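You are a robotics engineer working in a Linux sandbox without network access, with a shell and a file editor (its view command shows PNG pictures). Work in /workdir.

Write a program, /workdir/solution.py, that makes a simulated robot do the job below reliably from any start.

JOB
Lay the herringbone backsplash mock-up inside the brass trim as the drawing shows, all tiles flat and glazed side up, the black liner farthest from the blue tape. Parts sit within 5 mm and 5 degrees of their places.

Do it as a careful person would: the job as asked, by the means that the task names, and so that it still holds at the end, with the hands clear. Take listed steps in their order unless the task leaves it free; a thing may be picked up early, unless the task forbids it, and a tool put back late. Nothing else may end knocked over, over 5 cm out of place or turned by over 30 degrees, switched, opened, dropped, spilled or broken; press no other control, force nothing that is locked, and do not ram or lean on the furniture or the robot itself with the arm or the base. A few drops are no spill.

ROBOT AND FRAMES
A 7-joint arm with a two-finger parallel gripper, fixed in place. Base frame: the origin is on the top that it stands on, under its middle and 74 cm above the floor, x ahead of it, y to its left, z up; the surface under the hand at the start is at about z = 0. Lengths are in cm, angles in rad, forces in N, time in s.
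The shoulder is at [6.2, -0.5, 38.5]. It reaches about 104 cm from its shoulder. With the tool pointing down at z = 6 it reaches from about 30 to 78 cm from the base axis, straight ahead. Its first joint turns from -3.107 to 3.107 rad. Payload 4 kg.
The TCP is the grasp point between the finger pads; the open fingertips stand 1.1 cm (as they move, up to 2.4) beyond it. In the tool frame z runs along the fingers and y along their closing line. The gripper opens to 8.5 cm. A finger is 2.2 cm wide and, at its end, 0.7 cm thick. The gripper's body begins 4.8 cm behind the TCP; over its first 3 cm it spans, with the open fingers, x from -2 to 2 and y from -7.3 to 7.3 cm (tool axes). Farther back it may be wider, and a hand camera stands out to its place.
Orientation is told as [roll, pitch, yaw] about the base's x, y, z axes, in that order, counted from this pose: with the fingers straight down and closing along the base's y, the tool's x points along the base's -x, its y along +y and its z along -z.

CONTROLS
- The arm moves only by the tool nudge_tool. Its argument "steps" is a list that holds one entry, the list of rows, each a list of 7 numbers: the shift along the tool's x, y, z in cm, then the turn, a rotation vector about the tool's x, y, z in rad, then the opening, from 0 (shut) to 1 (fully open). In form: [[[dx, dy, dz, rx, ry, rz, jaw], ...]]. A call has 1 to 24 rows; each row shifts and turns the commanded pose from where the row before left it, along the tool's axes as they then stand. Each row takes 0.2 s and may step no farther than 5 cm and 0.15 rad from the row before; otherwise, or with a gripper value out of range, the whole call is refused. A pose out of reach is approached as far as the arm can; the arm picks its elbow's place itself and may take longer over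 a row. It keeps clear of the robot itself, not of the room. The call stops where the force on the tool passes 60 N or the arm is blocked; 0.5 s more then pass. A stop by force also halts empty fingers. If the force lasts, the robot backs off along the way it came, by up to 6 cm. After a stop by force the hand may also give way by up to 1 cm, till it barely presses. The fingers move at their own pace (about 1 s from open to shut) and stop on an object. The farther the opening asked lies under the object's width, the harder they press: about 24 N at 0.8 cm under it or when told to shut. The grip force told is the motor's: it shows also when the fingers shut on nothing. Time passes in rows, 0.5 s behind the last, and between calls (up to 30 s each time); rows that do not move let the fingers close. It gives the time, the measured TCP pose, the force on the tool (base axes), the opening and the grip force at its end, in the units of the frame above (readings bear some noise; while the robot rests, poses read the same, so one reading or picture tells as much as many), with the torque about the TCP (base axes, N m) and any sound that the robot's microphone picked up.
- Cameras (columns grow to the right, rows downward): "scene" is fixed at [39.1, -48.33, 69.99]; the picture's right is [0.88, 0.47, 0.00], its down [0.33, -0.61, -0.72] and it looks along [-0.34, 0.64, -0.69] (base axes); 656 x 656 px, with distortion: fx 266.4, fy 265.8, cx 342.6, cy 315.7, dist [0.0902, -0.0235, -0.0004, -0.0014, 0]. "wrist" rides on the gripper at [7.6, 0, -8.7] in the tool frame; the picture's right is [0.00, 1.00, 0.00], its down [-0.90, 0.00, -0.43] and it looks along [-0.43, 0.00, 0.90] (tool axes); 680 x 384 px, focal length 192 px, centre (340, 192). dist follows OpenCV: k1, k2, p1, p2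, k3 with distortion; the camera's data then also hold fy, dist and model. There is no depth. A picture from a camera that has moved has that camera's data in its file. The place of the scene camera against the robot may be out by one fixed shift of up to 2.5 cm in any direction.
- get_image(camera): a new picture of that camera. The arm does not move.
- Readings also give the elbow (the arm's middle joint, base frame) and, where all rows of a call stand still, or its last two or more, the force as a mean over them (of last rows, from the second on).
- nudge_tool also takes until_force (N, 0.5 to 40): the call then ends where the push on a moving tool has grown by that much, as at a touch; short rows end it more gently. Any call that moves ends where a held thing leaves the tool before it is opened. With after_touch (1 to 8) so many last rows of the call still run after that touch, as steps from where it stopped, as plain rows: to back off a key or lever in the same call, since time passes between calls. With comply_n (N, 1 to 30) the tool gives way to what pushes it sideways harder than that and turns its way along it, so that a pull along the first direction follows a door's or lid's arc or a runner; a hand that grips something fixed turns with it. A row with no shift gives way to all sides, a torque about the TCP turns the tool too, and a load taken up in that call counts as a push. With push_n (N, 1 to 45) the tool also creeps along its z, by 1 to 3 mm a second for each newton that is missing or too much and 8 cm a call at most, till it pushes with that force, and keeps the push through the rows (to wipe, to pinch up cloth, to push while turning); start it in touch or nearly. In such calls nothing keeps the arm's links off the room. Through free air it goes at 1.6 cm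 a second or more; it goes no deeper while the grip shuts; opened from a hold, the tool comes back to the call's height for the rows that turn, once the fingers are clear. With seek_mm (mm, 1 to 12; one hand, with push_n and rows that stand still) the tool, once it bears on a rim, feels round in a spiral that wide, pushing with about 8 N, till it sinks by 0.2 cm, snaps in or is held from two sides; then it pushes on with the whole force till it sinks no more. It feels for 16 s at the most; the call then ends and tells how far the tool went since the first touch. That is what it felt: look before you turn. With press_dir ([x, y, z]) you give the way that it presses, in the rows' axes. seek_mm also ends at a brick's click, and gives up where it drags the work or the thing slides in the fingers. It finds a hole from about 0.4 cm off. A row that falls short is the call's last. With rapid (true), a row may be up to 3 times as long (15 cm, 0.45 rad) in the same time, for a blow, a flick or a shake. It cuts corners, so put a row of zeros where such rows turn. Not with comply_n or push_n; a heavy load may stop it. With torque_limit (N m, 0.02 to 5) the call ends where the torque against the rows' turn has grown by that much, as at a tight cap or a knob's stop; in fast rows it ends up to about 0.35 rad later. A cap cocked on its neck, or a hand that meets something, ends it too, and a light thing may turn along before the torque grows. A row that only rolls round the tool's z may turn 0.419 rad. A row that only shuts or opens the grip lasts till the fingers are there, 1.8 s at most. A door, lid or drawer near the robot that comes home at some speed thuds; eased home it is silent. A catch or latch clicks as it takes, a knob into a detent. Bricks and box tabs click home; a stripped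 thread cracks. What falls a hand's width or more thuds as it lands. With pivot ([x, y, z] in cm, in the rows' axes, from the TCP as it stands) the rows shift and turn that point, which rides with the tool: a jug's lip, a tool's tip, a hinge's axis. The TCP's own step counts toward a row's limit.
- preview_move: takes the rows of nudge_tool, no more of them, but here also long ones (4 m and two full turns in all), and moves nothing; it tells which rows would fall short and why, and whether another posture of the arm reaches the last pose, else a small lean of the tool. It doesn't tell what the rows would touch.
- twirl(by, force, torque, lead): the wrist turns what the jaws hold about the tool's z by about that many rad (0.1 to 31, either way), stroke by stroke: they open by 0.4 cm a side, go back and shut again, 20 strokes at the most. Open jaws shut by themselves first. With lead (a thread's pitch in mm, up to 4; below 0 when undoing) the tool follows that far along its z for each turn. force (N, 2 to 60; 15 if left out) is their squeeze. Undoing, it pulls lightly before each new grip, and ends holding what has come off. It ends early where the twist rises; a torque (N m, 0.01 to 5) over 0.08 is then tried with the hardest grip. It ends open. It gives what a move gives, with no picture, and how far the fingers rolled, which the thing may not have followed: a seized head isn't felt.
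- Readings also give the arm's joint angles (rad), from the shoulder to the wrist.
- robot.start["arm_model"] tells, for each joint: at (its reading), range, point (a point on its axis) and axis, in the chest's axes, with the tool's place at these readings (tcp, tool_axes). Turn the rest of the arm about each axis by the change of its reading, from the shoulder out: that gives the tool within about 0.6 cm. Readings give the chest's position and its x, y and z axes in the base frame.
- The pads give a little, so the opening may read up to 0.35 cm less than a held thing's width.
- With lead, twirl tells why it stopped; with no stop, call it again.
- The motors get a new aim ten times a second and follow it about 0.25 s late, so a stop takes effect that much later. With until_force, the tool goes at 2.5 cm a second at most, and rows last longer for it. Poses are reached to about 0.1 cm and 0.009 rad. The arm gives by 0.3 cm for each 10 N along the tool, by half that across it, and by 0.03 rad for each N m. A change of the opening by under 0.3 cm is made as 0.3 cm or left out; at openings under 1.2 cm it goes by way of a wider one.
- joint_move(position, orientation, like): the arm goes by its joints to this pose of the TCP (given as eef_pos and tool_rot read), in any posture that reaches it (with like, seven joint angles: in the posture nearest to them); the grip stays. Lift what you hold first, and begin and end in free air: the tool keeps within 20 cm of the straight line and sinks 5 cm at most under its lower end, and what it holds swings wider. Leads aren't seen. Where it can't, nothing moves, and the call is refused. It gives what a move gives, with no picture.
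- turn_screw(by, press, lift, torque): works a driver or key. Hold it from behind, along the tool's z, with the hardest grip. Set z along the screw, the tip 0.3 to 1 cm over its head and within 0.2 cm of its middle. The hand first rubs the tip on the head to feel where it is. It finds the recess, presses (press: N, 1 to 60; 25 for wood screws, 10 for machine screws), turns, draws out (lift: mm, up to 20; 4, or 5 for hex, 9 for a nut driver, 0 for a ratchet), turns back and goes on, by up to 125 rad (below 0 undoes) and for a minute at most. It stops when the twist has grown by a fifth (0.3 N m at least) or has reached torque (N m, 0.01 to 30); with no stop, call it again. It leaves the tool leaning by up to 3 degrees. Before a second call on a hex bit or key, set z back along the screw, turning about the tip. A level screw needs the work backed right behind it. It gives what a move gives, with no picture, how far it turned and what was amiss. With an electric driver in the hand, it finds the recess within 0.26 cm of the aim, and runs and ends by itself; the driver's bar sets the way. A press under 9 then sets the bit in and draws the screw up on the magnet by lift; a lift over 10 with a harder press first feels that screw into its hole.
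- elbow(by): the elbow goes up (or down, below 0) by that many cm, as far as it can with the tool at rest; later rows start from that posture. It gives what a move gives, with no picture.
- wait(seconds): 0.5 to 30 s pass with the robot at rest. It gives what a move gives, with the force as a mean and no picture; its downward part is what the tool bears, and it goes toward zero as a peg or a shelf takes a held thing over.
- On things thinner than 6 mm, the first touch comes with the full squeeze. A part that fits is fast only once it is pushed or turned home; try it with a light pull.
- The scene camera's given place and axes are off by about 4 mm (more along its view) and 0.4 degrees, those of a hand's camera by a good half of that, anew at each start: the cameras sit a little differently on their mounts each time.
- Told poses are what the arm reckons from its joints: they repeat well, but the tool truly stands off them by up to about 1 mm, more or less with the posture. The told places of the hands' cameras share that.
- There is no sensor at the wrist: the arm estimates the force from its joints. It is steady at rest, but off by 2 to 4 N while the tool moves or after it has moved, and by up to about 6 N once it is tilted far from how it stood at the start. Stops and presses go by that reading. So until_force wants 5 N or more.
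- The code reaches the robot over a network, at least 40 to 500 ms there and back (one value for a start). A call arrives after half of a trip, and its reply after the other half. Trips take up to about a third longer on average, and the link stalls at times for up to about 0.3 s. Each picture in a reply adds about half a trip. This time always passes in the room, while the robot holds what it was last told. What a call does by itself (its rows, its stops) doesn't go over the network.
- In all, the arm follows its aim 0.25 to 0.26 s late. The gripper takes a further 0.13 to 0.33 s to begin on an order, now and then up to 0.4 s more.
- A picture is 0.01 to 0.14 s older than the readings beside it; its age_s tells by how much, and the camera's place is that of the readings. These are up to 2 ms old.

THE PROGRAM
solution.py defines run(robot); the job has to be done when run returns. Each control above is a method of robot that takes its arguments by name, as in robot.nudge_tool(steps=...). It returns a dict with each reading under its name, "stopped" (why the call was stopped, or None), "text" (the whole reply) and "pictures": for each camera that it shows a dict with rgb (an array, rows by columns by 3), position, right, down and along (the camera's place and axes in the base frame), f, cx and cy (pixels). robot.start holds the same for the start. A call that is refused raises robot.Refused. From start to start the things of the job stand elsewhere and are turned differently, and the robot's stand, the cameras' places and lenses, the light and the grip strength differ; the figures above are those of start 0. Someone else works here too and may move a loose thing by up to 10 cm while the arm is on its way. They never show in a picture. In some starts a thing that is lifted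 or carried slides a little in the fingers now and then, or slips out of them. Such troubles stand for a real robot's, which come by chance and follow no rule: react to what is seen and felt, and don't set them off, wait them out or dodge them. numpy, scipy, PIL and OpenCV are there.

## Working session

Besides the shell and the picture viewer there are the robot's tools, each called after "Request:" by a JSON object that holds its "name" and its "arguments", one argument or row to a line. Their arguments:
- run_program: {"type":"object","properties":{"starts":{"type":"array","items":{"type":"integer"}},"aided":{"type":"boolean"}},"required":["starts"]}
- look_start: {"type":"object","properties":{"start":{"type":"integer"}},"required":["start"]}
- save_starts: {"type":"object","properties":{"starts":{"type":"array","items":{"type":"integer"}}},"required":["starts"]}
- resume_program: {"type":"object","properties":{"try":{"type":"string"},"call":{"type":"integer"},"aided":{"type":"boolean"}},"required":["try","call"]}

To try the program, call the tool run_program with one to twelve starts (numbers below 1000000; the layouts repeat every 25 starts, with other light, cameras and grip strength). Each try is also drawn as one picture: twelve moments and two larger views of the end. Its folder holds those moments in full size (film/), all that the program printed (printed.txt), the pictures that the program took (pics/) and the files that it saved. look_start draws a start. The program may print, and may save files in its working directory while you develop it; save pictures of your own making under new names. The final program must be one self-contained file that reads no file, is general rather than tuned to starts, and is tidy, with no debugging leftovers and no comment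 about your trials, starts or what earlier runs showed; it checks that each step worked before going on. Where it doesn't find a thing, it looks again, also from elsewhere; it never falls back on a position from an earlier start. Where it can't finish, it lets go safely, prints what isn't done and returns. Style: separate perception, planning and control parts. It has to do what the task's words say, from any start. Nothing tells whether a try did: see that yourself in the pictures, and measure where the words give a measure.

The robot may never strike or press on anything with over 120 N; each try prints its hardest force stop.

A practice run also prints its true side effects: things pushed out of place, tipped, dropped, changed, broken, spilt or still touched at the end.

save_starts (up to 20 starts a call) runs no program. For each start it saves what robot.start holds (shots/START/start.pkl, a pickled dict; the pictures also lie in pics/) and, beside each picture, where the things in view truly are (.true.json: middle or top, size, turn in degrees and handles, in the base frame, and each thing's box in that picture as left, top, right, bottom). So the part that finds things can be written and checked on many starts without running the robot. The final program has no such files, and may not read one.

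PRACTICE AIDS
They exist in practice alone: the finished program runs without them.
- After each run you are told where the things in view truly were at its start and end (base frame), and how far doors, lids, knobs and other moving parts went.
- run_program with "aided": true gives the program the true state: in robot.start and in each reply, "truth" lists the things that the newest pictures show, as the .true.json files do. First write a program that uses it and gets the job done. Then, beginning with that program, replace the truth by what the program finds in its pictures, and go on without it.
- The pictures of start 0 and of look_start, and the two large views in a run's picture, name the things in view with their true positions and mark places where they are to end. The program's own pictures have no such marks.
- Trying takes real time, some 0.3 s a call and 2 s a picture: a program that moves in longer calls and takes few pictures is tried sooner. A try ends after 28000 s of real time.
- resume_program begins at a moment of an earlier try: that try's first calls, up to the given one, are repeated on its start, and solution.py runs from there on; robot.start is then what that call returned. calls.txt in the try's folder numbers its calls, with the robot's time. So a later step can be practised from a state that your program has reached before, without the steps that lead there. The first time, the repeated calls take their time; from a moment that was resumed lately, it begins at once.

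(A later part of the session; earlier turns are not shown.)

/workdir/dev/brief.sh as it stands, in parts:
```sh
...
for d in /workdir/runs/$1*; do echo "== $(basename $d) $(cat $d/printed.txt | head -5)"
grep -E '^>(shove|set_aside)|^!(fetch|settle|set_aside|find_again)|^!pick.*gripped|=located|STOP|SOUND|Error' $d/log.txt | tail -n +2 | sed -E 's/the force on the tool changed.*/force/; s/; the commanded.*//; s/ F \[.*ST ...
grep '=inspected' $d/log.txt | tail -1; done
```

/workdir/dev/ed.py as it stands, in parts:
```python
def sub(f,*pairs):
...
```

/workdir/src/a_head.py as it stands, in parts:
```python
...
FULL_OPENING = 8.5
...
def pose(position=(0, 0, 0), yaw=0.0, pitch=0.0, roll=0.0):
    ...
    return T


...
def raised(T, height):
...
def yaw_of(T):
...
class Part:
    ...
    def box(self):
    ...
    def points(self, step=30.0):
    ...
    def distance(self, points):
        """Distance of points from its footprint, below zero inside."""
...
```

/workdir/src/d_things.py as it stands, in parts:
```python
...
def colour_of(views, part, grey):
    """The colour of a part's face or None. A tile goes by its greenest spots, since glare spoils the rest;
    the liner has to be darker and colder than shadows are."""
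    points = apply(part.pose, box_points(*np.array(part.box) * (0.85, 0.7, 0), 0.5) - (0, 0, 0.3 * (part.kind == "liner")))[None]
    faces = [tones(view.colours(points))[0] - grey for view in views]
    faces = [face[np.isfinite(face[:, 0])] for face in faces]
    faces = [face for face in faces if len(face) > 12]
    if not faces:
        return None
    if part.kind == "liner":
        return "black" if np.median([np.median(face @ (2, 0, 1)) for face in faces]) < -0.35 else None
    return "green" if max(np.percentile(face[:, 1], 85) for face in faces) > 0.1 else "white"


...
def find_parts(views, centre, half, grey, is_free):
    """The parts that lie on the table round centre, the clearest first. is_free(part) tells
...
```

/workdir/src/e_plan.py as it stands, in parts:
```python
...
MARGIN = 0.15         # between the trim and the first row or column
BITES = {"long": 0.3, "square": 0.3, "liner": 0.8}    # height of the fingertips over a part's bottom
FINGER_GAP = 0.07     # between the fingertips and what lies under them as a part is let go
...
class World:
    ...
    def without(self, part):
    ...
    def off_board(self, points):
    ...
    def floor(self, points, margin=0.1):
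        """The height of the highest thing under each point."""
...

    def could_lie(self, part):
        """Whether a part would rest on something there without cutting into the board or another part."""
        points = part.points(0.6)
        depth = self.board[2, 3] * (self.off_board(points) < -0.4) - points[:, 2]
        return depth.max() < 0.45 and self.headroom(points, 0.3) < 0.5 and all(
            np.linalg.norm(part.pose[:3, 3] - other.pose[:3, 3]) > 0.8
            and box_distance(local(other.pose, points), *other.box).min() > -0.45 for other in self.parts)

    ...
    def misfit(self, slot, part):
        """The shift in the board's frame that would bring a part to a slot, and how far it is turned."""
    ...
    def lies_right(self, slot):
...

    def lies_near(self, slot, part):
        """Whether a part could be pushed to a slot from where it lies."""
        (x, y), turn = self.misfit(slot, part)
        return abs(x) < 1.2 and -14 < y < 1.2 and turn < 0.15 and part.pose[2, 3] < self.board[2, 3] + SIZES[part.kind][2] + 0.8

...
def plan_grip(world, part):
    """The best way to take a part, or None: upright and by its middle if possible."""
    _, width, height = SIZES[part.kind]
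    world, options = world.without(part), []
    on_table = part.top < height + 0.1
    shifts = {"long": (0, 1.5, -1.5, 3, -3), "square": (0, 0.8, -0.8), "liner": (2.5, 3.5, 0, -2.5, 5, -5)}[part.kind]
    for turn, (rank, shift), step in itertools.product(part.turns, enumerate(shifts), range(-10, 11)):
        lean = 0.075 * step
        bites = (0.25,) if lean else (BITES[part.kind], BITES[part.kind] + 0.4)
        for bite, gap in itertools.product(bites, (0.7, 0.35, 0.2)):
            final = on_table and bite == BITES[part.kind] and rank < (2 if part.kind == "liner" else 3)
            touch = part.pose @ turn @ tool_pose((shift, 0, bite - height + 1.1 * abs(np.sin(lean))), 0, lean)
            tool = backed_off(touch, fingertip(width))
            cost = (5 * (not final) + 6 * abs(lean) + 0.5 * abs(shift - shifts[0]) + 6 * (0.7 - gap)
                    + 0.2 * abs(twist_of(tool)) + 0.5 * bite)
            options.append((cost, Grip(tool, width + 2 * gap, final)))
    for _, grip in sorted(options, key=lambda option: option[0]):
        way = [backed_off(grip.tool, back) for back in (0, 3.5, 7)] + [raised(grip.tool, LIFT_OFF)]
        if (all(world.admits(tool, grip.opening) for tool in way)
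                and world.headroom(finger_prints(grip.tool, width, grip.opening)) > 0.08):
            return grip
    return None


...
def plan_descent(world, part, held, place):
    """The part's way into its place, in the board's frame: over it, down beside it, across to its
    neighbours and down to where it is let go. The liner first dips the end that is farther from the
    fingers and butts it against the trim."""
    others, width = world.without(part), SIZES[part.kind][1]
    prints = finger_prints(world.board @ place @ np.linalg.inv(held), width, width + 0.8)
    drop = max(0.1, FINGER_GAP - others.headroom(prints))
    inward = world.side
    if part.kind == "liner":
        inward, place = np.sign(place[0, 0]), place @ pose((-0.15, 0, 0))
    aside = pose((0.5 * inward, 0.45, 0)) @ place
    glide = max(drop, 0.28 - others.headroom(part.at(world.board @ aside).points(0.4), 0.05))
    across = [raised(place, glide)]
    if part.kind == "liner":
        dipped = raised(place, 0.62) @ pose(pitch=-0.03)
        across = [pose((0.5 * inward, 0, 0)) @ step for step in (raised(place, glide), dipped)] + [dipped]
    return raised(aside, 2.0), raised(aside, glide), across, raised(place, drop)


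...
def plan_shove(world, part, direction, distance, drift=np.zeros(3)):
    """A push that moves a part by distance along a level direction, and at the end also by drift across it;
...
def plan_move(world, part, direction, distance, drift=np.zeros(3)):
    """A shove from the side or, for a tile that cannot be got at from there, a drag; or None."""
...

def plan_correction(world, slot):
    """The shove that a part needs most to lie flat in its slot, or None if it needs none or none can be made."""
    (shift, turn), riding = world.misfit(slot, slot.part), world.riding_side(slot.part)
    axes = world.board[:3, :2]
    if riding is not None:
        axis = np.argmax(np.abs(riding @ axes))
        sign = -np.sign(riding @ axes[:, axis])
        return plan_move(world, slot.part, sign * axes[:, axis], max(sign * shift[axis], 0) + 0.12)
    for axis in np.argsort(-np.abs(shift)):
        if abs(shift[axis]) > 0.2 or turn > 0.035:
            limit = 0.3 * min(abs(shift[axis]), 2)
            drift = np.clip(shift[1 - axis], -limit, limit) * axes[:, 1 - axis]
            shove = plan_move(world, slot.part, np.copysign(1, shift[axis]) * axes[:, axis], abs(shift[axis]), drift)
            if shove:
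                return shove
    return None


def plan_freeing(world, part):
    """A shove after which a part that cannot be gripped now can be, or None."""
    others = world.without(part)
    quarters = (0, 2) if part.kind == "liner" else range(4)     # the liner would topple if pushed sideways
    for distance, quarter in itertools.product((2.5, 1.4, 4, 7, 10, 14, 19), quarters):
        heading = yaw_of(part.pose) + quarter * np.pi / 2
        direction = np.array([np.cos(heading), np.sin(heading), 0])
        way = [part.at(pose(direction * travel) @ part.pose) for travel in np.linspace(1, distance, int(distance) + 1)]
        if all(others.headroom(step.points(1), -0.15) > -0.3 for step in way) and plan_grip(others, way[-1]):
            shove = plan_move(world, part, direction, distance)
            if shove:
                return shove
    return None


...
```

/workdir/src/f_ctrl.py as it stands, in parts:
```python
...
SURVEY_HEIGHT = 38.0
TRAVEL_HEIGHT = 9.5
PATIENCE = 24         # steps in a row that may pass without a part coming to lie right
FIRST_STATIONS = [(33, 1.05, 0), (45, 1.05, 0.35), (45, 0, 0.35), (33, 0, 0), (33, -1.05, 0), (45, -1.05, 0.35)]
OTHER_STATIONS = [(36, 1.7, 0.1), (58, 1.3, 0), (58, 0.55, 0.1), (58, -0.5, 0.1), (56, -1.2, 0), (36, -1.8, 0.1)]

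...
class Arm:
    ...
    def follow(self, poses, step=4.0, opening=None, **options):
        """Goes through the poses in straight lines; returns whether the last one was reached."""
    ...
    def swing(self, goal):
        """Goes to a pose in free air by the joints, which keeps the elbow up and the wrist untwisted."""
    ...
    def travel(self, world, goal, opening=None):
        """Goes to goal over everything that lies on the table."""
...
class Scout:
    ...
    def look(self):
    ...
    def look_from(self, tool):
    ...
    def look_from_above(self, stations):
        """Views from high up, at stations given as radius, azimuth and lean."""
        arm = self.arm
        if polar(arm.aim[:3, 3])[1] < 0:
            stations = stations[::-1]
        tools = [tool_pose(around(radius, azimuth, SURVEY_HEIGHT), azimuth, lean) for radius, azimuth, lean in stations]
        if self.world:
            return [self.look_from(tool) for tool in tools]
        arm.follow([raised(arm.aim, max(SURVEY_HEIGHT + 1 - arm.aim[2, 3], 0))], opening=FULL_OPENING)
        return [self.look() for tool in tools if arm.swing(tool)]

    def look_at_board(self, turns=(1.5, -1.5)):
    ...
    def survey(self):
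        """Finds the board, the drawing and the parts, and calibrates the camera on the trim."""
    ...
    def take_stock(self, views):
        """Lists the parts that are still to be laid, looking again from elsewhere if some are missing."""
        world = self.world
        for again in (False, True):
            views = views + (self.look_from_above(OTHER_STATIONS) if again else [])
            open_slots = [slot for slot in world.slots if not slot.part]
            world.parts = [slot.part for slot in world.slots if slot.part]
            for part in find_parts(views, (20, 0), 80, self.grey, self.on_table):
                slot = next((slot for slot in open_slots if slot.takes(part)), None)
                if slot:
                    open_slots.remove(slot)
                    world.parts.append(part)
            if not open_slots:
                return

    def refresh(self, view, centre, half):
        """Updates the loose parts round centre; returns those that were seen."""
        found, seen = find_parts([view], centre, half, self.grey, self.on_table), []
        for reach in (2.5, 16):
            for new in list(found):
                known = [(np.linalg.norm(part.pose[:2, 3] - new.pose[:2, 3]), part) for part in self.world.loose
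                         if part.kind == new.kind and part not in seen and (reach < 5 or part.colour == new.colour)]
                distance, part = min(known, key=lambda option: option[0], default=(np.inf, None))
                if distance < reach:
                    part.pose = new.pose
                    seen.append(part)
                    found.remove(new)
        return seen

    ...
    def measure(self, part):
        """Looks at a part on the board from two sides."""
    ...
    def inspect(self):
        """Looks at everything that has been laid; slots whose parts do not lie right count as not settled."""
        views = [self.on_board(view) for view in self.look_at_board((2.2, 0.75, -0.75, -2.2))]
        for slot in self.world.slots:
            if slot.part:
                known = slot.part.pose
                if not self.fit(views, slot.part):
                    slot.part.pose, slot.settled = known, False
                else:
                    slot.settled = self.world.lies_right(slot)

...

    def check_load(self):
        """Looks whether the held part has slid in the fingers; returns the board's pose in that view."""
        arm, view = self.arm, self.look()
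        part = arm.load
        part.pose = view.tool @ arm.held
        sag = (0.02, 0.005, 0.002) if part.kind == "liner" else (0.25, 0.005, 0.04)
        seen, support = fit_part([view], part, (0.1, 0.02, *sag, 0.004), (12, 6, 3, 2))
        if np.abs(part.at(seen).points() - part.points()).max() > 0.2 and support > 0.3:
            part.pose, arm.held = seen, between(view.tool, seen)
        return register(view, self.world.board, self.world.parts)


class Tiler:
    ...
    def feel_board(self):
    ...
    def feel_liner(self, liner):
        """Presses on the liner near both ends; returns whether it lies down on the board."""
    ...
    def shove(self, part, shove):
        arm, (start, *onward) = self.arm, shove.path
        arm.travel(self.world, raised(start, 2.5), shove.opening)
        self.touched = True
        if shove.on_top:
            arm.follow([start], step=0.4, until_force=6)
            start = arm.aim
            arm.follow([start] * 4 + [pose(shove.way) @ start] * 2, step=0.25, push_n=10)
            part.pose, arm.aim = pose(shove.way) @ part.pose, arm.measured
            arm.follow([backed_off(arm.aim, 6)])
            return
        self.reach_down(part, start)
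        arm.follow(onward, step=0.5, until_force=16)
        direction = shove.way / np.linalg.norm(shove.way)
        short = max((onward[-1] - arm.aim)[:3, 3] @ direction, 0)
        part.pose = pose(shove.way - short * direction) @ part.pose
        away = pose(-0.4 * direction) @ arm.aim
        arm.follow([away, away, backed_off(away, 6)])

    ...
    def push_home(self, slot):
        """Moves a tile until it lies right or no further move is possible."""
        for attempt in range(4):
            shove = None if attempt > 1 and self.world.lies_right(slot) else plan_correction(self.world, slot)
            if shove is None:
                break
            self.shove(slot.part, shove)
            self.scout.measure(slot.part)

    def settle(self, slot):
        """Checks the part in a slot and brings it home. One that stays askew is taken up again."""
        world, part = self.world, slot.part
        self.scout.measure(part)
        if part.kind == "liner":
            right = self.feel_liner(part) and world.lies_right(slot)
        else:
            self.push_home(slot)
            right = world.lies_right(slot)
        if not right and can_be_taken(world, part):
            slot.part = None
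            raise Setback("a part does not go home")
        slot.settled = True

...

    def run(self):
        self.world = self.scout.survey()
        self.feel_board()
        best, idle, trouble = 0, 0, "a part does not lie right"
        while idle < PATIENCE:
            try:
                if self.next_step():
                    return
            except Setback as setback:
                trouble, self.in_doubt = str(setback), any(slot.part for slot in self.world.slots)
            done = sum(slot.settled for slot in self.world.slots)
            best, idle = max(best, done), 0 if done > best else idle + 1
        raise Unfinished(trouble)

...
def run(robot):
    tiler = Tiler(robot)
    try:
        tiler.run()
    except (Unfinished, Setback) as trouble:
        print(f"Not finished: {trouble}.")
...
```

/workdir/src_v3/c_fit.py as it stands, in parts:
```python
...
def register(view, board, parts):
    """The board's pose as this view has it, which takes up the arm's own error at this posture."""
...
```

```bash
cd /workdir && n=$(grep -n '^>lay slot black' runs/033_start410/log.txt | head -1 | cut -d: -f1); sed -n "$((n-22)),$((n+95))p" runs/033_start410/log.txt | grep -v ' pic \|^>confirm\|^>refresh' | cut -c1-135
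```

```text
>fetch slot black-liner<0.00 10.32 2.00|0.0 0.0 0.0>
>pick black-liner<29.47 -11.61 2.00|0.0 0.0 139.0>
>approach black-liner<29.47 -11.61 2.00|0.0 0.0 139.0>
  #426 nudge t595 2 [14.85, -23.03, 11.49] F [-2.0, 0.0, -0.0] o 3.08 j 0.0 0.0 0.1 -1.2  
  #427 joint t598  [31.39, -13.27, 10.19] F [-3.0, -0.0, 1.0] o 3.08 j -0.0 0.1 0.1 -0.3  
=seen 1
=approach black-liner<29.72 -11.46 2.00|0.0 0.0 139.1> grip<31.61 -13.10 3.20|0.0 0.0 -40.9> o3.0 True
  #429 nudge t600 3 [31.57, -13.14, 5.13] F [-3.0, 0.0, -0.0] o 3.08 j 0.0 0.1 -0.0 -0.3  
   fit <-0.05 -0.02 0.00|0.0 0.0 0.0> 0.96
>reach_down black-liner<29.77 -11.48 2.00|0.0 0.0 139.1> <31.66 -13.12 3.20|0.0 0.0 -40.9>
  #431 nudge t602 1 [31.65, -13.12, 3.17] F [-4.0, -0.0, 0.0] o 3.08 j 0.0 0.1 -0.1 -0.3  
   fit <0.07 -0.00 0.00|0.0 0.0 -0.1> 0.93
  #433 nudge t604 1 [31.6, -13.08, 3.16] F [-4.0, 1.0, 1.0] o 1.64 j 0.0 0.1 -0.1 -0.3  
   fit <0.04 -0.02 -0.00|0.0 0.0 -0.0> 1.00
=held <-2.39 0.02 1.20|0.0 0.2 0.0>
>lay slot black-liner<0.00 10.32 2.00|0.0 0.0 0.0>
  #435 nudge t605 2 [31.58, -13.13, 7.96] F [-1.0, 0.0, -3.0] o 1.64 j -0.0 0.1 0.0 -0.3  
  #436 joint t609  [24.6, -35.72, 7.85] F [-0.0, 1.0, -2.0] o 1.64 j 0.0 -0.1 0.3 -1.2  
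  #437 nudge t610 2 [24.64, -35.68, 6.41] F [-2.0, 1.0, -2.0] o 1.64 j 0.0 -0.1 0.3 -1.2  
>check_load
   fit <0.01 -0.00 0.00|-0.0 -0.0 0.0> 0.91
=register <-0.04 0.04 0.00|0.0 0.0 0.0>
=held <-2.39 0.02 1.20|0.0 0.2 0.0> on board <0.44 10.64 3.96|0.0 -0.0 0.2>
  #439 nudge t612 4 [24.75, -35.71, 5.31] F [-2.0, 1.0, -1.0] o 1.64 j 0.0 -0.1 0.3 -1.2  
>check_load
   fit <0.00 -0.00 0.00|-0.0 -0.0 0.0> 0.81
=register <-0.08 0.06 0.00|0.0 0.0 -0.0>
=held <-2.39 0.02 1.20|0.0 0.2 0.0> on board <0.38 10.71 2.86|-0.0 -0.0 0.2>
  #441 nudge t614 8 [24.79, -35.04, 5.21] F [-3.0, -1.0, -3.0] o 1.64 j 0.1 -0.1 0.2 -1.2  
  #442 nudge t615 2 [24.8, -35.05, 4.99] F [-2.0, -1.0, -2.0] o 1.64 j 0.0 -0.1 0.3 -1.2  
>let_go
  #443 nudge t617 1 [24.82, -35.02, 4.97] F [-1.0, -1.0, -0.0] o 2.50 j 0.0 -0.1 0.3 -1.2  
  #444 nudge t618 2 [24.82, -35.06, 10.98] F [-3.0, 0.0, -0.0] o 2.50 j 0.0 -0.1 0.4 -1.2  
>settle slot black-liner<0.00 10.32 2.00|0.0 0.0 0.0>
>measure black-liner<26.26 -33.42 3.26|0.0 0.0 -135.0>
  #445 nudge t620 2 [24.78, -35.04, 10.92] F [-3.0, -0.0, -0.0] o 8.50 j 0.0 -0.1 0.4 -1.2  
  #446 joint t625  [25.53, -32.65, 11.52] F [-2.0, -1.0, 0.0] o 8.50 j -0.0 0.0 0.4 0.2  
=register <-0.02 -0.17 0.00|0.0 0.0 -0.1>
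  #448 nudge t626 2 [25.53, -32.66, 11.52] F [-2.0, -1.0, 0.0] o 8.50 j -0.0 0.0 0.4 0.2  
  #449 joint t628  [24.12, -21.35, 11.55] F [-3.0, 0.0, -2.0] o 8.50 j 0.0 -0.0 0.1 0.1  
=register <-0.04 -0.01 0.00|0.0 0.0 0.0>
   fit <-0.16 0.05 0.32|0.0 0.5 0.4> 0.78
   fit <0.06 0.06 0.00|0.0 0.0 -0.1> 0.45
=measured <-0.16 10.37 2.32|0.0 0.5 0.4>
>feel_liner black-liner<26.41 -33.34 3.58|0.0 0.5 -134.6>
>feel [32.74, -26.93, 3.66] -0.79
  #451 nudge t631 2 [24.13, -21.39, 11.52] F [-3.0, 0.0, -2.0] o 0.00 j 0.0 -0.0 0.2 0.1  
  #452 joint t632  [32.76, -26.91, 9.44] F [-4.0, 1.0, 0.0] o 0.00 j 0.0 0.0 0.3 -0.0  
  #453 nudge t633 2 [32.76, -26.96, 7.56] F [-3.0, 0.0, -1.0] o 0.00 j 0.0 0.0 0.3 0.0  
  #454 nudge t635 6 [32.76, -26.92, 6.52] F [-1.0, -0.0, -1.0] o 0.00 j 0.0 0.0 0.3 0.0  
  #455 nudge t638 14 [32.77, -26.94, 6.19] F [-0.0, -1.0, -0.0] o 0.00 j 0.0 0.0 0.2 0.0 STOP stopped in row 9: the force on the tool c
>feel [20.09, -39.74, 3.51] -1.23
  #457 nudge t639 2 [32.74, -26.92, 9.49] F [-1.0, -1.0, -1.0] o 0.00 j 0.0 0.0 0.3 0.0  
  #458 joint t641  [20.08, -39.79, 9.46] F [-1.0, -0.0, 0.0] o 0.00 j 0.0 -0.0 0.4 0.0  
  #459 nudge t642 2 [20.1, -39.72, 7.35] F [-3.0, 2.0, 0.0] o 0.00 j 0.0 -0.0 0.4 0.0  
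  #460 nudge t644 6 [20.05, -39.71, 6.38] F [-3.0, 0.0, 1.0] o 0.00 j 0.0 -0.0 0.4 0.0  
  #461 nudge t647 14 [20.08, -39.75, 5.79] F [-3.0, 1.0, 1.0] o 0.00 j 0.0 -0.0 0.3 0.0 STOP stopped in row 13: the force on the tool c
!settle Setback('a part does not go home')
>pick black-liner<26.41 -33.34 3.58|0.0 1.3 -134.6>
>approach black-liner<26.41 -33.34 3.58|0.0 1.3 -134.6>
  #463 nudge t649 2 [20.13, -39.77, 9.45] F [-2.0, 1.0, -2.0] o 3.00 j 0.0 -0.0 0.4 0.0  
  #464 joint t653  [24.58, -35.26, 12.13] F [-2.0, -1.0, 0.0] o 3.00 j 0.0 -0.1 0.5 -1.2  
=seen 0
   fit <0.50 0.03 -0.00|0.0 0.0 -0.9> 0.38
=approach black-liner<26.08 -33.71 3.57|-0.0 1.3 -135.5> grip<24.27 -35.49 5.11|-0.0 1.3 -135.5> o3.0 False
  #466 nudge t656 3 [24.26, -35.47, 7.08] F [-2.0, 0.0, 1.0] o 3.00 j 0.0 -0.1 0.3 -1.2  
   fit <0.04 -0.03 0.00|0.0 0.0 0.4> 0.92
>reach_down black-liner<26.03 -33.72 3.56|-0.0 1.3 -135.1> <24.24 -35.51 5.11|-0.0 1.3 -135.1>
  #468 nudge t657 1 [24.23, -35.52, 5.05] F [-2.0, 0.0, 1.0] o 3.00 j 0.0 -0.1 0.3 -1.2  
   fit <-0.08 -0.07 0.00|0.0 0.0 0.4> 0.91
  #470 nudge t659 1 [24.22, -35.52, 5.05] F [-2.0, 0.0, -0.0] o 1.56 j 0.0 -0.1 0.3 -1.2  
   fit <0.02 0.01 0.00|0.0 0.0 0.1> 0.86
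=held <-2.62 -0.01 1.52|0.0 -0.5 -0.1>
>set_aside
  #472 nudge t662 2 [24.21, -35.49, 8.3] F [-4.0, -1.0, -1.0] o 0.00 j 0.0 -0.1 0.4 -1.2 STOP stopped in row 2: the held thing left the
!set_aside Setback('a part slipped out of the fingers')
>find_again black-liner<26.09 -33.62 6.83|0.0 1.6 -134.9>
>locate black-liner<26.09 -33.62 6.83|0.0 1.6 -134.9>
  #473 nudge t663 2 [24.21, -35.49, 9.52] F [-3.0, -2.0, -3.0] o 4.10 j 0.0 -0.1 0.4 -1.2  
  #474 joint t668  [25.42, -32.94, 16.49] F [-2.0, 2.0, -1.0] o 8.50 j 0.0 -0.0 0.5 0.3  
  #476 nudge t669 2 [25.41, -32.94, 16.47] F [-2.0, 2.0, -1.0] o 8.50 j 0.0 -0.0 0.5 0.3  
  #477 joint t671  [14.03, -31.53, 16.48] F [-1.0, 0.0, -2.0] o 8.50 j -0.0 0.0 0.4 0.5  
   fit <0.17 0.06 0.46|-0.0 -0.3 0.1> 0.40
   fit <-0.03 0.35 -0.12|0.0 -3.4 -0.5> 0.15
   fit <-0.07 -0.05 1.05|-0.0 -0.2 0.1> 0.40
   fit <-0.36 0.33 -0.02|-0.0 -0.5 0.0> 0.38
   fit <0.35 0.00 -0.72|-0.0 -0.2 0.0> 0.28
   fit <-0.10 0.00 -0.74|-0.0 -0.2 0.0> 0.24
   fit <0.10 -0.19 0.20|-0.0 -0.1 0.0> 0.28
   fit <0.04 -0.00 -0.75|-0.0 -0.3 0.1> 0.29
   fit <-0.37 0.14 0.14|0.0 -2.3 -0.5> 0.56
   fit <-0.15 -0.27 0.75|-0.0 0.7 -0.2> 0.69
   fit <0.01 0.00 0.04|-0.0 0.1 -0.0> 0.65
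   fit <-0.09 -0.01 0.00|0.0 0.0 0.1> 0.57
=located True black-liner<26.28 -33.39 3.26|0.0 0.0 44.8>
```

```bash
cd /workdir && rm -rf src_v4 && cp -r src src_v4 && cd dev && python3 - <<'E'
from ed import *
sub('d_things.py',('''    """The colour of a part's face or None. A tile goes by its greenest spots, since glare spoils the rest;
    the liner has to be darker and colder than shadows are."""''','''    """The colour of a part's face or None. Since glare spoils colours, a tile goes by its greenest spots
    and the liner by its darkest view, in which it has to be darker and colder than shadows are."""'''),
("np.median([np.median(face @ (2, 0, 1)) for face in faces]) < -0.35","min(np.median(face @ (2, 0, 1)) for face in faces) < -0.35"))
sub('e_plan.py',
('''    def lies_near(self''','''    def crowds(self, slot):
        """Whether a part lies so far out of its slot that it takes room from those still to be laid."""
        shift, _ = self.misfit(slot, slot.part)
        return max(shift * (self.side, -1)) > CROWDING and not all(other.part for other in self.slots)

    def lies_near(self'''),
('''    def could_lie(self''','''    def overlaps(self, part):
        """Whether a part lies on or under something other than the table."""
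        return self.without(part).floor(part.points(1), -0.2).max() > 0

    def could_lie(self'''),
("BITES = {","CROWDING = 0.15       # how far a laid tile may reach into the room of the next ones\nBITES = {"),
("(BITES[part.kind], BITES[part.kind] + 0.4)","BITES[part.kind] + np.array([0, 0.2, 0.4])"),
('''    across = [raised(place, glide)]
    if part.kind == "liner":
        dipped = raised(place, 0.62) @ pose(pitch=-0.03)
        across = [pose((0.5 * inward, 0, 0)) @ step for step in (raised(place, glide), dipped)] + [dipped]
    return raised(aside, 2.0), raised(aside, glide), across, raised(place, drop)
''','''    across, down = [raised(place, glide)], raised(place, drop)
    if part.kind == "liner":
        down = down @ pose(pitch=(0.05 - drop) / part.box[1][0])
        across = [pose((0.5 * inward, 0, 0)) @ step for step in (across[0], down)] + [down]
    return raised(aside, 2.0), raised(aside, glide), across, down
'''),
('''def plan_correction(world, slot):
    """The shove that a part needs most to lie flat in its slot, or None if it needs none or none can be made."""''',
'''def plan_correction(world, slot, extra):
    """The shove that a tile needs most to lie flat in its slot, or None if it needs none or none can be made.
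    A shove towards its neighbours, which stop it, goes farther by extra."""'''),
("max(sign * shift[axis], 0) + 0.12)","max(sign * shift[axis], 0) + 0.12 + extra)"),
('''        if abs(shift[axis]) > 0.2 or turn > 0.035:
''','''        homeward = shift[axis] * (world.side, -1)[axis] > 0
        if abs(shift[axis]) > (CROWDING if homeward else 0.2) or turn > 0.035:
'''),
('''            shove = plan_move(world, slot.part, np.copysign(1, shift[axis]) * axes[:, axis], abs(shift[axis]), drift)
''','''            direction = np.copysign(1, shift[axis]) * axes[:, axis]
            shove = plan_move(world, slot.part, direction, abs(shift[axis]) + extra * homeward, drift)
'''),
('''def plan_freeing(''','''def plan_seating(world, liner):
    """The shove that takes the liner's higher end off the trim, or None."""
    rise = liner.pose[2, 0]
    downhill = -np.sign(rise) * pose(yaw=yaw_of(liner.pose))[:3, 0]
    return plan_shove(world, liner, downhill, 0.35) if abs(rise) > 0.01 else None


def plan_freeing('''))
sub('f_ctrl.py',
("PATIENCE = 24 ","PATIENCE = 32 "),
("[(36, 1.7, 0.1),","[(40, 1.55, 0.1),"),
('''        if self.world:
            return [self.look_from(tool) for tool in tools]
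        arm.follow([raised(arm.aim, max(SURVEY_HEIGHT + 1 - arm.aim[2, 3], 0))], opening=FULL_OPENING)
        return [self.look() for tool in tools if arm.swing(tool)]
''','''        arm.follow([raised(arm.aim, max(SURVEY_HEIGHT + 1 - arm.aim[2, 3], 0) * (not self.world))], opening=FULL_OPENING)
        views, missed = [], []
        for tool in tools:
            if self.go_to_station(tool):
                views.append(self.look())
            else:
                missed.append(tool)
        return views + [self.look() for tool in missed if self.go_to_station(tool)]

    def go_to_station(self, tool):
        """Returns whether the tool got there."""
        if not self.world:
            return self.arm.swing(tool)
        try:
            self.arm.travel(self.world, tool, FULL_OPENING)
        except Setback:
            return False
        return True
'''),
('''        """Updates the loose parts round centre; returns those that were seen."""
        found, seen = find_parts([view], centre, half, self.grey, self.on_table), []
''','''        """Updates the parts that lie free on the table round centre; returns those that were seen."""
        heaped = [part for part in self.world.loose if self.world.overlaps(part)]
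        found = [new for new in find_parts([view], centre, half, self.grey, self.on_table)
                 if all(part.distance(new.pose[:3, 3]) > 0 for part in heaped)]
        seen = []
'''),
("if part.kind == new.kind and part not in seen and (reach","if part.kind == new.kind and part not in seen + heaped and (reach"),
("slot.settled = self.world.lies_right(slot)","slot.settled = self.world.lies_right(slot) and not self.world.crowds(slot)"),
('''    def check_load(self):''','''    def arm_error(self):
        """What has to be added to poses over the board for the arm's own error at this posture."""
        board = self.world.board
        return register(self.look(), board, self.world.parts) @ np.linalg.inv(board)

    def check_load(self):'''),
('''        arm, (start, *onward) = self.arm, shove.path
        arm.travel(self.world, raised(start, 2.5), shove.opening)
        self.touched = True
''','''        arm, path = self.arm, shove.path
        arm.travel(self.world, raised(path[0], 2.5), shove.opening)
        if self.world.off_board(part.pose[:3, 3]) < 0:
            path, self.touched = self.scout.arm_error() @ path, True
        start, *onward = path
'''),
('''        for attempt in range(4):
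            shove = None if attempt > 1 and self.world.lies_right(slot) else plan_correction(self.world, slot)
''','''        world = self.world
        for attempt in range(5):
            good_enough = attempt > 1 and world.lies_right(slot) and not world.crowds(slot)
            shove = None if good_enough else plan_correction(world, slot, 0.06 * attempt)
'''),
('''    def settle(self, slot):''','''    def seat(self, liner):
        """Returns whether the liner lies down on the board, if need be after a push along its length."""
        if self.feel_liner(liner):
            return True
        shove = plan_seating(self.world, liner)
        if shove is None:
            return False
        self.shove(liner, shove)
        self.scout.measure(liner)
        return self.feel_liner(liner)

    def settle(self, slot):'''),
("right = self.feel_liner(part) and","right = self.seat(part) and"),
('''        self.world = self.scout.survey()
        self.feel_board()
        best, idle, trouble = 0, 0, "a part does not lie right"
''','''        self.prepare()
        best, idle, trouble = 0, 0, "a part does not lie right"
'''),
('''    def run(self):''','''    def prepare(self):
        """Takes in the scene, a second time if the arm is held up."""
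        for last in (False, True):
            try:
                self.world = self.scout.survey()
                return self.feel_board()
            except Setback:
                if last:
                    raise

    def run(self):'''),
("except (Unfinished, Setback) as trouble:","except (Unfinished, Setback, robot.Refused) as trouble:"),
)
E
cd .. && sed -i 's/^    arm.follow(\[raised(arm.aim, max(SURVEY_HEIGHT + 1.*$//' src/f_ctrl.py && python3 - <<'E'
s=open('/workdir/src/f_ctrl.py').read()
a="        arm.follow([raised(arm.aim, max(SURVEY_HEIGHT + 1 - arm.aim[2, 3], 0) * (not self.world))], opening=FULL_OPENING)\n"
assert a in s
s=s.replace(a,"        if not self.world:\n            arm.follow([raised(arm.aim, max(SURVEY_HEIGHT + 1 - arm.aim[2, 3], 0))], opening=FULL_OPENING)\n")
open('/workdir/src/f_ctrl.py','w').write(s)
E
sed -n '50,73p' src/z_debug.py; grep -n 'plan_correction\|plan_descent' dev/sim.py; python3 dev/mk.py fault
```

```text
def run(robot):
    G = globals()
    for C in (Tiler, Scout):
        for n in vars(C).copy():
            if n[0] != '_' and callable(getattr(C, n)) and n not in _QUIET: _trace(C, n, _AFTER.get(n), n not in ('take_stock', 'refresh', 'read_drawing', 'look_from_above'))
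    _trace(G, 'fit_part', lambda r, v, p, *a: a and note('   fit', between(p.pose, r[0]), r[1]))
    _trace(G, 'calibrate', lambda r, *a: note('=calibrate', r[0], vector_of(r[1]) * [1, 1, 1, 100, 100, 100], r[2]))
    _trace(G, 'register', lambda r, v, b, *a: note('=register', between(b, r)))
    lk = Scout.look
    def look(s):
        v = lk(s); _BOARD[:] = [(s.world.board, s.world.side, [(x.place.kind, x.place.colour, x.place.pose, x.drawn) for x in s.world.slots])] if s.world else []; _VIEWS.append(dict(n=_N[1], call=_N[0], opening=v.opening, mount=s.mount, held=s.arm.held, load=s.arm.load and s.arm.load.kind, board=s.world and s.world.board.copy(), parts=s.world and [(p.kind, p.colour, p.pose.copy()) for p in s.world.parts], grey=s.grey, screens=s.screens)); return v
    Scout.look = look
    t = _time.process_time()
    try: _run(_Robot(robot))
    except Exception: print(_tb.format_exc()[-600:]); note(_tb.format_exc())
    if _BOARD: _pk.dump(_BOARD[0], open('world.pkl', 'wb'))
    note('cpu', _time.process_time() - t)
    open('log.txt', 'w').write('\n'.join(_LOG) + '\n'); _pk.dump((_VIEWS, _TRUTH), open('views.pkl', 'wb'))
_QUIET = ('next_step', 'on_board', 'fit', 'take_up', 'look', 'on_table', 'run', 'look_from', 'choose')
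_AFTER = dict(take_stock=lambda r, s, *a: [note('=part', p) for p in s.world.parts],
              refresh=lambda r, s, *a: note('=seen', len(r)), approach=lambda r, s, p: note('=approach', p, r),
              pick=lambda r, s, *a: note('=held', s.arm.held), check_load=lambda r, s: note('=held', s.arm.held, 'on board', between(r, s.arm.load.pose)),
              fit=None, measure=lambda r, s, p: note('=measured', between(s.world.board, p.pose)), locate=lambda r, s, p: note('=located', r, p),
              inspect=lambda r, s: note('=inspected', ' '.join('%.2f,%.2f%s' % (*-s.world.misfit(x, x.part)[0], '' if x.settled else '!') for x in s.world.slots if x.part)), feel_board=lambda r, s: note('=board z', s.world.board[2, 3]))
38:            if pl[1,3]-sl.place.pose[1,3]>.1 and plan_correction(W,sl) is None: return False,o+['NOSHOVE '+name]
1827 lines
```

```bash
cd /workdir/dev && sed -i 's/plan_correction(W,sl)/plan_correction(W,sl,0)/' sim.py && timeout 550 python3 sim.py real 2>&1 | tail -5 | cut -c1-200
```

```text
18 True 4s ['aside lo(21,-19)']
19 True 4s ['aside lo(22,-6)', 'aside sq(-51,9)']
20 True 6s ['aside li(-17,-1)']
21 True 5s ['aside lo(18,-16)']
23 True 5s ['aside lo(-25,-22)', 'aside lo(20,-16)']
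```

Request:
{"name": "run_program", "arguments": {
  "starts": [315,322,324,307,403,424]
}}

```text
start 315: the program ran to its end; ended at 2333 s after 1352 calls; force stops 0; side effects: none; picture: runs/034_start315/film.png
truly, at the start (base frame, cm): long tile middle [11.9, 23.9, 0.6], turned 16.0 degrees; long tile middle [8.8, 45.0, 0.6], turned -167.0 degrees; long tile middle [26.2, 26.1, 0.6], turned 1.0 degrees; long tile middle [29.1, 35.9, 0.6], turned 2.0 degrees; long tile middle [30.9, -18.5, 0.6], turned 2.0 degrees; long tile middle [14.3, -31.9, 0.6], turned -46.0 degrees; long tile middle [50.1, -22.0, 0.6], turned 34.0 degrees; long tile middle [45.2, -37.3, 0.6], turned 66.0 degrees; square tile middle [21.9, 48.9, 0.6], turned 11.0 degrees; square tile middle [33.1, 47.8, 0.6], turned -126.0 degrees; square tile middle [18.1, -48.5, 0.6], turned 162.0 degrees; square tile middle [33.5, -30.0, 0.6], turned 112.0 degrees; pencil liner middle [36.0, 17.9, 1.0], turned 8.0 degrees; tile drawing middle [63.1, 8.4, 13.3], turned -93.0 degrees
truly, at the end (base frame, cm): long tile middle [38.8, -7.8, 1.9], turned -90.0 degrees; long tile middle [33.7, -2.5, 1.9], turned 90.0 degrees; long tile middle [23.3, 7.9, 1.9], turned 90.0 degrees; long tile middle [28.5, 2.7, 1.9], turned 90.0 degrees; long tile middle [31.0, 10.4, 1.9], turned 0.0 degrees; long tile middle [25.9, -5.1, 1.9], turned 0.0 degrees; long tile middle [31.0, -10.2, 1.9], turned 0.0 degrees; long tile middle [36.3, 5.3, 1.9], turned 180.0 degrees; square tile middle [38.9, 10.4, 1.9], turned -90.0 degrees; square tile middle [23.3, -10.4, 1.9], turned 90.0 degrees; square tile middle [38.9, -0.1, 1.9], turned -90.0 degrees; square tile middle [23.3, 0.1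, 1.9], turned -90.0 degrees; pencil liner middle [49.7, 10.2, 0.8], turned -83.0 degrees; tile drawing middle [63.3, 8.5, 13.3], turned -92.0 degrees
Not finished: the grip missed.
Not in place: the black liner part at +0, +10 cm from the board's middle.

start 322: the program ran to its end; ended at 1380 s after 840 calls; force stops 0; side effects: none; picture: runs/034_start322/film.png
truly, at the start (base frame, cm): long tile middle [33.2, 55.8, 0.6], turned 157.0 degrees; long tile middle [3.9, 30.7, 0.6], turned -39.0 degrees; long tile middle [44.8, 21.3, 0.6], turned 4.0 degrees; long tile middle [41.5, 42.3, 0.6], turned 45.0 degrees; long tile middle [17.0, -22.9, 0.6], turned 13.0 degrees; long tile middle [25.5, -33.4, 0.6], turned -12.0 degrees; long tile middle [46.9, -23.1, 0.6], turned -102.0 degrees; long tile middle [42.9, -37.3, 0.6], turned -176.0 degrees; square tile middle [19.0, 31.4, 0.6], turned 167.0 degrees; square tile middle [19.0, 51.8, 0.6], turned -88.0 degrees; square tile middle [29.6, -18.0, 0.6], turned 179.0 degrees; square tile middle [12.1, -45.9, 0.6], turned -131.0 degrees; pencil liner middle [21.5, 18.1, 1.0], turned 16.0 degrees; tile drawing middle [63.5, 4.7, 13.3], turned -85.0 degrees
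truly, at the end (base frame, cm): long tile middle [33.6, -2.6, 1.9], turned 90.0 degrees; long tile middle [38.9, -7.8, 1.9], turned 89.0 degrees; long tile middle [23.3, 7.6, 1.9], turned -90.0 degrees; long tile middle [28.5, 2.6, 1.9], turned 90.0 degrees; long tile middle [31.0, 10.5, 1.9], turned 0.0 degrees; long tile middle [36.3, 5.2, 1.9], turned 0.0 degrees; long tile middle [25.9, -5.2, 1.9], turned 0.0 degrees; long tile middle [31.0, -10.4, 1.9], turned -180.0 degrees; square tile middle [23.3, -10.4, 1.9], turned 90.0 degrees; square tile middle [38.8, 10.3, 1.9], turned -180.0 degrees; square tile middle [23.3, -0.1, 1.9], turned -90.0 degrees; square tile middle [38.8, 0.0, 1.9], turned -90.0 degrees; pencil liner middle [42.4, 0.0, 2.3], turned -90.0 degrees; tile drawing middle [63.5, 4.7, 13.3], turned -85.0 degrees

start 324: the program ran to its end; ended at 2684 s after 1531 calls; force stops 0; side effects: none; picture: runs/034_start324/film.png
truly, at the start (base frame, cm): long tile middle [49.5, 57.1, 0.6], turned -116.0 degrees; long tile middle [18.7, 39.7, 0.6], turned -152.0 degrees; long tile middle [38.6, 30.7, 0.6], turned -162.0 degrees; long tile middle [33.4, 41.0, 0.6], turned -20.0 degrees; long tile middle [15.6, -10.2, 0.6], turned 2.0 degrees; long tile middle [16.7, -28.2, 0.6], turned 135.0 degrees; long tile middle [44.4, -14.4, 0.6], turned 169.0 degrees; long tile middle [28.6, -16.3, 0.6], turned -166.0 degrees; square tile middle [7.5, 54.7, 0.6], turned 60.0 degrees; square tile middle [18.3, 50.6, 0.6], turned 38.0 degrees; square tile middle [31.0, -27.9, 0.6], turned -132.0 degrees; square tile middle [15.6, -42.4, 0.6], turned -56.0 degrees; pencil liner middle [16.8, 28.5, 1.0], turned -167.0 degrees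; tile drawing middle [66.2, 18.5, 13.3], turned -93.0 degrees
truly, at the end (base frame, cm): long tile middle [38.8, 2.2, 1.9], turned -90.0 degrees; long tile middle [33.7, 7.6, 1.9], turned -90.0 degrees; long tile middle [23.3, 17.9, 1.9], turned -90.0 degrees; long tile middle [28.5, 12.7, 1.9], turned 90.0 degrees; long tile middle [31.0, 20.5, 1.9], turned 0.0 degrees; long tile middle [36.2, 15.3, 1.9], turned 180.0 degrees; long tile middle [25.9, 5.0, 1.9], turned 180.0 degrees; long tile middle [31.1, -0.2, 1.9], turned 180.0 degrees; square tile middle [38.8, 20.4, 1.9], turned 90.0 degrees; square tile middle [23.3, -0.3, 1.9], turned 90.0 degrees; square tile middle [23.3, 10.1, 1.9], turned 90.0 degrees; square tile middle [38.8, 9.9, 1.9], turned 0.0 degrees; pencil liner middle [42.3, 10.1, 2.5], turned -90.0 degrees
Not finished: a part is missing.
Not in place: the black liner part at +0, +10 cm from the board's middle.

start 307: the program ran to its end; ended at 1036 s after 722 calls; force stops 0; side effects: none; picture: runs/034_start307/film.png
truly, at the start (base frame, cm): long tile middle [16.5, 36.9, 0.6], turned -173.0 degrees; long tile middle [19.6, 45.8, 0.6], turned 11.0 degrees; long tile middle [33.1, 38.1, 0.6], turned -10.0 degrees; long tile middle [50.4, 46.6, 0.6], turned -67.0 degrees; long tile middle [19.7, -10.4, 0.6], turned -26.0 degrees; long tile middle [43.6, -40.8, 0.6], turned -160.0 degrees; long tile middle [41.8, -23.3, 0.6], turned 141.0 degrees; long tile middle [4.0, -22.2, 0.6], turned -133.0 degrees; square tile middle [20.0, 56.9, 0.6], turned 89.0 degrees; square tile middle [35.0, 56.7, 0.6], turned -97.0 degrees; square tile middle [18.7, -29.8, 0.6], turned -12.0 degrees; square tile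 middle [41.6, -10.6, 0.6], turned 81.0 degrees; pencil liner middle [29.1, 29.1, 1.0], turned 3.0 degrees; tile drawing middle [59.4, 17.2, 13.3], turned -96.0 degrees
truly, at the end (base frame, cm): long tile middle [28.6, 12.7, 1.9], turned -90.0 degrees; long tile middle [33.8, 7.6, 1.9], turned 90.0 degrees; long tile middle [23.3, 17.8, 1.9], turned 90.0 degrees; long tile middle [38.9, 2.1, 1.9], turned -90.0 degrees; long tile middle [36.3, 15.3, 1.9], turned 0.0 degrees; long tile middle [26.0, 5.0, 1.9], turned -180.0 degrees; long tile middle [31.1, -0.2, 1.9], turned 180.0 degrees; long tile middle [31.1, 20.5, 1.9], turned 0.0 degrees; square tile middle [38.9, 20.5, 1.9], turned 0.0 degrees; square tile middle [23.3, -0.4, 1.9], turned -90.0 degrees; square tile middle [38.9, 9.9, 1.9], turned 0.0 degrees; square tile middle [23.3, 10.1, 1.9], turned 90.0 degrees; pencil liner middle [42.3, 10.0, 2.3], turned 90.0 degrees; tile drawing middle [59.4, 17.2, 13.3], turned -96.0 degrees

start 403: the program ran to its end; ended at 1598 s after 904 calls; force stops 0; side effects: none; picture: runs/034_start403/film.png
truly, at the start (base frame, cm): long tile middle [7.6, 60.6, 0.6], turned 56.0 degrees; long tile middle [34.9, 72.6, 0.6], turned -9.0 degrees; long tile middle [23.1, 50.5, 0.6], turned 91.0 degrees; long tile middle [46.4, 59.7, 0.6], turned 56.0 degrees; long tile middle [20.8, -1.8, 0.6], turned -21.0 degrees; long tile middle [13.4, -21.5, 0.6], turned -27.0 degrees; long tile middle [56.5, 0.7, 0.6], turned -115.0 degrees; long tile middle [43.4, -9.3, 0.6], turned 131.0 degrees; square tile middle [9.2, 45.5, 0.6], turned -68.0 degrees; square tile middle [19.4, 61.7, 0.6], turned 46.0 degrees; square tile middle [19.1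, -31.6, 0.6], turned -17.0 degrees; square tile middle [46.9, -22.0, 0.6], turned -68.0 degrees; pencil liner middle [31.5, 41.1, 1.0], turned 0.0 degrees; tile drawing middle [57.5, 30.6, 13.3], turned -91.0 degrees
truly, at the end (base frame, cm): long tile middle [33.6, 17.3, 1.9], turned 90.0 degrees; long tile middle [38.9, 12.2, 1.9], turned 90.0 degrees; long tile middle [23.3, 27.7, 1.9], turned 90.0 degrees; long tile middle [28.5, 22.6, 1.9], turned 89.0 degrees; long tile middle [31.0, 30.4, 1.9], turned 0.0 degrees; long tile middle [36.3, 25.1, 1.9], turned 0.0 degrees; long tile middle [31.2, 9.6, 1.9], turned 0.0 degrees; long tile middle [25.9, 14.8, 1.9], turned -180.0 degrees; square tile middle [23.4, 9.7, 1.9], turned 180.0 degrees; square tile middle [38.8, 30.2, 1.9], turned -90.0 degrees; square tile middle [38.8, 19.9, 1.9], turned 90.0 degrees; square tile middle [23.3, 20.0, 1.9], turned 90.0 degrees; pencil liner middle [42.4, 20.0, 2.3], turned 90.0 degrees; tile drawing middle [57.5, 30.6, 13.3], turned -91.0 degrees

start 424: the program ran to its end; ended at 1152 s after 758 calls; force stops 0; side effects: none; picture: runs/034_start424/film.png
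truly, at the start (base frame, cm): long tile middle [49.5, 57.1, 0.6], turned -116.0 degrees; long tile middle [18.7, 39.7, 0.6], turned -152.0 degrees; long tile middle [38.6, 30.7, 0.6], turned -162.0 degrees; long tile middle [33.4, 41.0, 0.6], turned -20.0 degrees; long tile middle [15.6, -10.2, 0.6], turned 2.0 degrees; long tile middle [16.7, -28.2, 0.6], turned 135.0 degrees; long tile middle [44.4, -14.4, 0.6], turned 169.0 degrees; long tile middle [28.6, -16.3, 0.6], turned -166.0 degrees; square tile middle [7.5, 54.7, 0.6], turned 60.0 degrees; square tile middle [18.3, 50.6, 0.6], turned 38.0 degrees; square tile middle [31.0, -27.9, 0.6], turned -132.0 degrees; square tile middle [15.6, -42.4, 0.6], turned -56.0 degrees; pencil liner middle [16.8, 28.5, 1.0], turned -167.0 degrees
truly, at the end (base frame, cm): long tile middle [38.8, 2.2, 1.9], turned -90.0 degrees; long tile middle [33.6, 7.3, 1.9], turned -90.0 degrees; long tile middle [23.3, 17.8, 1.9], turned -90.0 degrees; long tile middle [28.4, 12.5, 1.9], turned 90.0 degrees; long tile middle [31.0, 20.3, 1.9], turned 0.0 degrees; long tile middle [36.2, 15.1, 1.9], turned -180.0 degrees; long tile middle [25.9, 4.7, 1.9], turned 180.0 degrees; long tile middle [31.0, -0.4, 1.9], turned 180.0 degrees; square tile middle [38.8, 20.3, 1.9], turned 0.0 degrees; square tile middle [23.3, -0.4, 1.9], turned 180.0 degrees; square tile middle [23.3, 10.0, 1.9], turned 0.0 degrees; square tile middle [38.8, 9.9, 1.9], turned 0.0 degrees; pencil liner middle [42.4, 9.9, 2.3], turned -90.0 degrees; tile drawing middle [66.2, 18.5, 13.3], turned -93.0 degrees
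```

```bash
cd /workdir && ls runs | tail -7 && for s in 315 324; do f=runs/034_start$s/log.txt; n=$(grep -n '^>lay slot black' $f | head -1 | cut -d: -f1); echo "== $s from line $n"; tail -n +$n $f | grep -E '^FAULT|^!(fetch|settle|set_aside|find_again)|^!pick|=located|=measured|^>shove|^>feel_liner|^>pick|^>set_aside|STOP|SOUND' | sed -E 's/the force on the tool changed.*/force/; s/; the commanded.*//; s/ F \[.*STOP/ STOP/' | cut -c1-120 | head -42; done
```

```text
033_start424
034_start307
034_start315
034_start322
034_start324
034_start403
034_start424
== 315 from line 2169
FAULT drop <-6.84 9.04 5.22|0.0 -0.1 33.9>
!fetch Setback('a part slipped out of the fingers')
=located True black-liner<48.42 9.81 2.00|0.0 0.0 105.2>
=measured <10.49 -0.98 1.20|0.0 0.0 89.8>
>shove white-long<30.95 -10.49 2.46|0.0 0.0 -0.2> [0.05, 0.16, 0.0] to <31.00 -13.97 3.95|0.0 0.0 -90.0> o6.0
=measured <10.26 -0.97 1.20|0.0 0.0 89.7>
>pick black-liner<48.42 9.81 2.00|0.0 0.0 105.2>
!pick Setback('the grip missed')
!fetch Setback('the grip missed')
=located True black-liner<48.66 9.79 2.00|0.0 0.0 105.4>
>pick black-liner<48.66 9.79 2.00|0.0 0.0 105.4>
!pick Setback('the grip missed')
!fetch Setback('the grip missed')
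=located True black-liner<48.72 9.84 2.00|0.0 0.0 104.0>
>pick black-liner<48.72 9.84 2.00|0.0 0.0 104.0>
!pick Setback('the grip missed')
!fetch Setback('the grip missed')
=located True black-liner<49.00 9.85 2.03|0.0 -1.4 103.2>
>pick black-liner<49.00 9.85 2.03|0.0 -1.4 103.2>
!pick Setback('the grip missed')
!fetch Setback('the grip missed')
=located True black-liner<50.56 9.90 2.00|0.0 0.0 109.6>
>pick black-liner<50.56 9.90 2.00|0.0 0.0 109.6>
!pick Setback('the grip missed')
!fetch Setback('the grip missed')
=located True black-liner<50.54 10.29 2.00|0.0 0.0 107.0>
>pick black-liner<50.54 10.29 2.00|0.0 0.0 107.0>
!pick Setback('the grip missed')
!fetch Setback('the grip missed')
=located True black-liner<49.73 10.11 2.58|-0.0 3.0 101.1>
>pick black-liner<49.73 10.11 2.58|-0.0 3.0 101.1>
!pick Setback('the grip missed')
!fetch Setback('the grip missed')
=located True black-liner<50.70 10.25 2.00|0.0 0.0 105.3>
>pick black-liner<50.70 10.25 2.00|0.0 0.0 105.3>
!pick Setback('the grip missed')
!fetch Setback('the grip missed')
=located True black-liner<50.62 10.21 2.00|0.0 0.0 104.8>
>pick black-liner<50.62 10.21 2.00|0.0 0.0 104.8>
!pick Setback('the grip missed')
!fetch Setback('the grip missed')
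=located True black-liner<49.84 10.05 2.00|0.0 0.0 98.1>
== 324 from line 1506
FAULT ride [0.0, 0.45, 0.0]
=measured <-0.03 10.47 2.00|0.0 0.0 179.2>
>feel_liner black-liner<42.39 10.05 3.28|0.0 0.0 89.0>
  #706 nudge t1181 14 [42.32, 1.06, 5.87] STOP stopped in row 9: force
  #712 nudge t1190 14 [42.56, 19.03, 5.86] STOP stopped in row 9: force
!settle Setback('a part does not go home')
>pick black-liner<42.39 10.05 3.47|0.0 -0.1 89.0>
>set_aside
  #723 nudge t1204 2 [42.48, 12.5, 8.35] STOP stopped in row 2: the held thing left the tool
!set_aside Setback('a part slipped out of the fingers')
=located False black-liner<42.39 9.98 6.62|-0.2 -0.1 89.8>
=measured <10.49 -0.99 1.20|0.0 0.0 90.0>
>shove white-long<30.90 -0.44 2.48|0.0 0.0 -0.1> [0.05, 0.16, 0.0] to <30.94 -3.92 3.97|0.0 0.0 -90.1> o6.0
=measured <10.23 -0.95 1.20|0.0 0.0 89.9>
!fetch Setback('a part is missing')
!fetch Setback('a part is missing')
!fetch Setback('a part is missing')
!fetch Setback('a part is missing')
!fetch Setback('a part is missing')
!fetch Setback('a part is missing')
!fetch Setback('a part is missing')
!fetch Setback('a part is missing')
!fetch Setback('a part is missing')
!fetch Setback('a part is missing')
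!fetch Setback('a part is missing')
!fetch Setback('a part is missing')
!fetch Setback('a part is missing')
```

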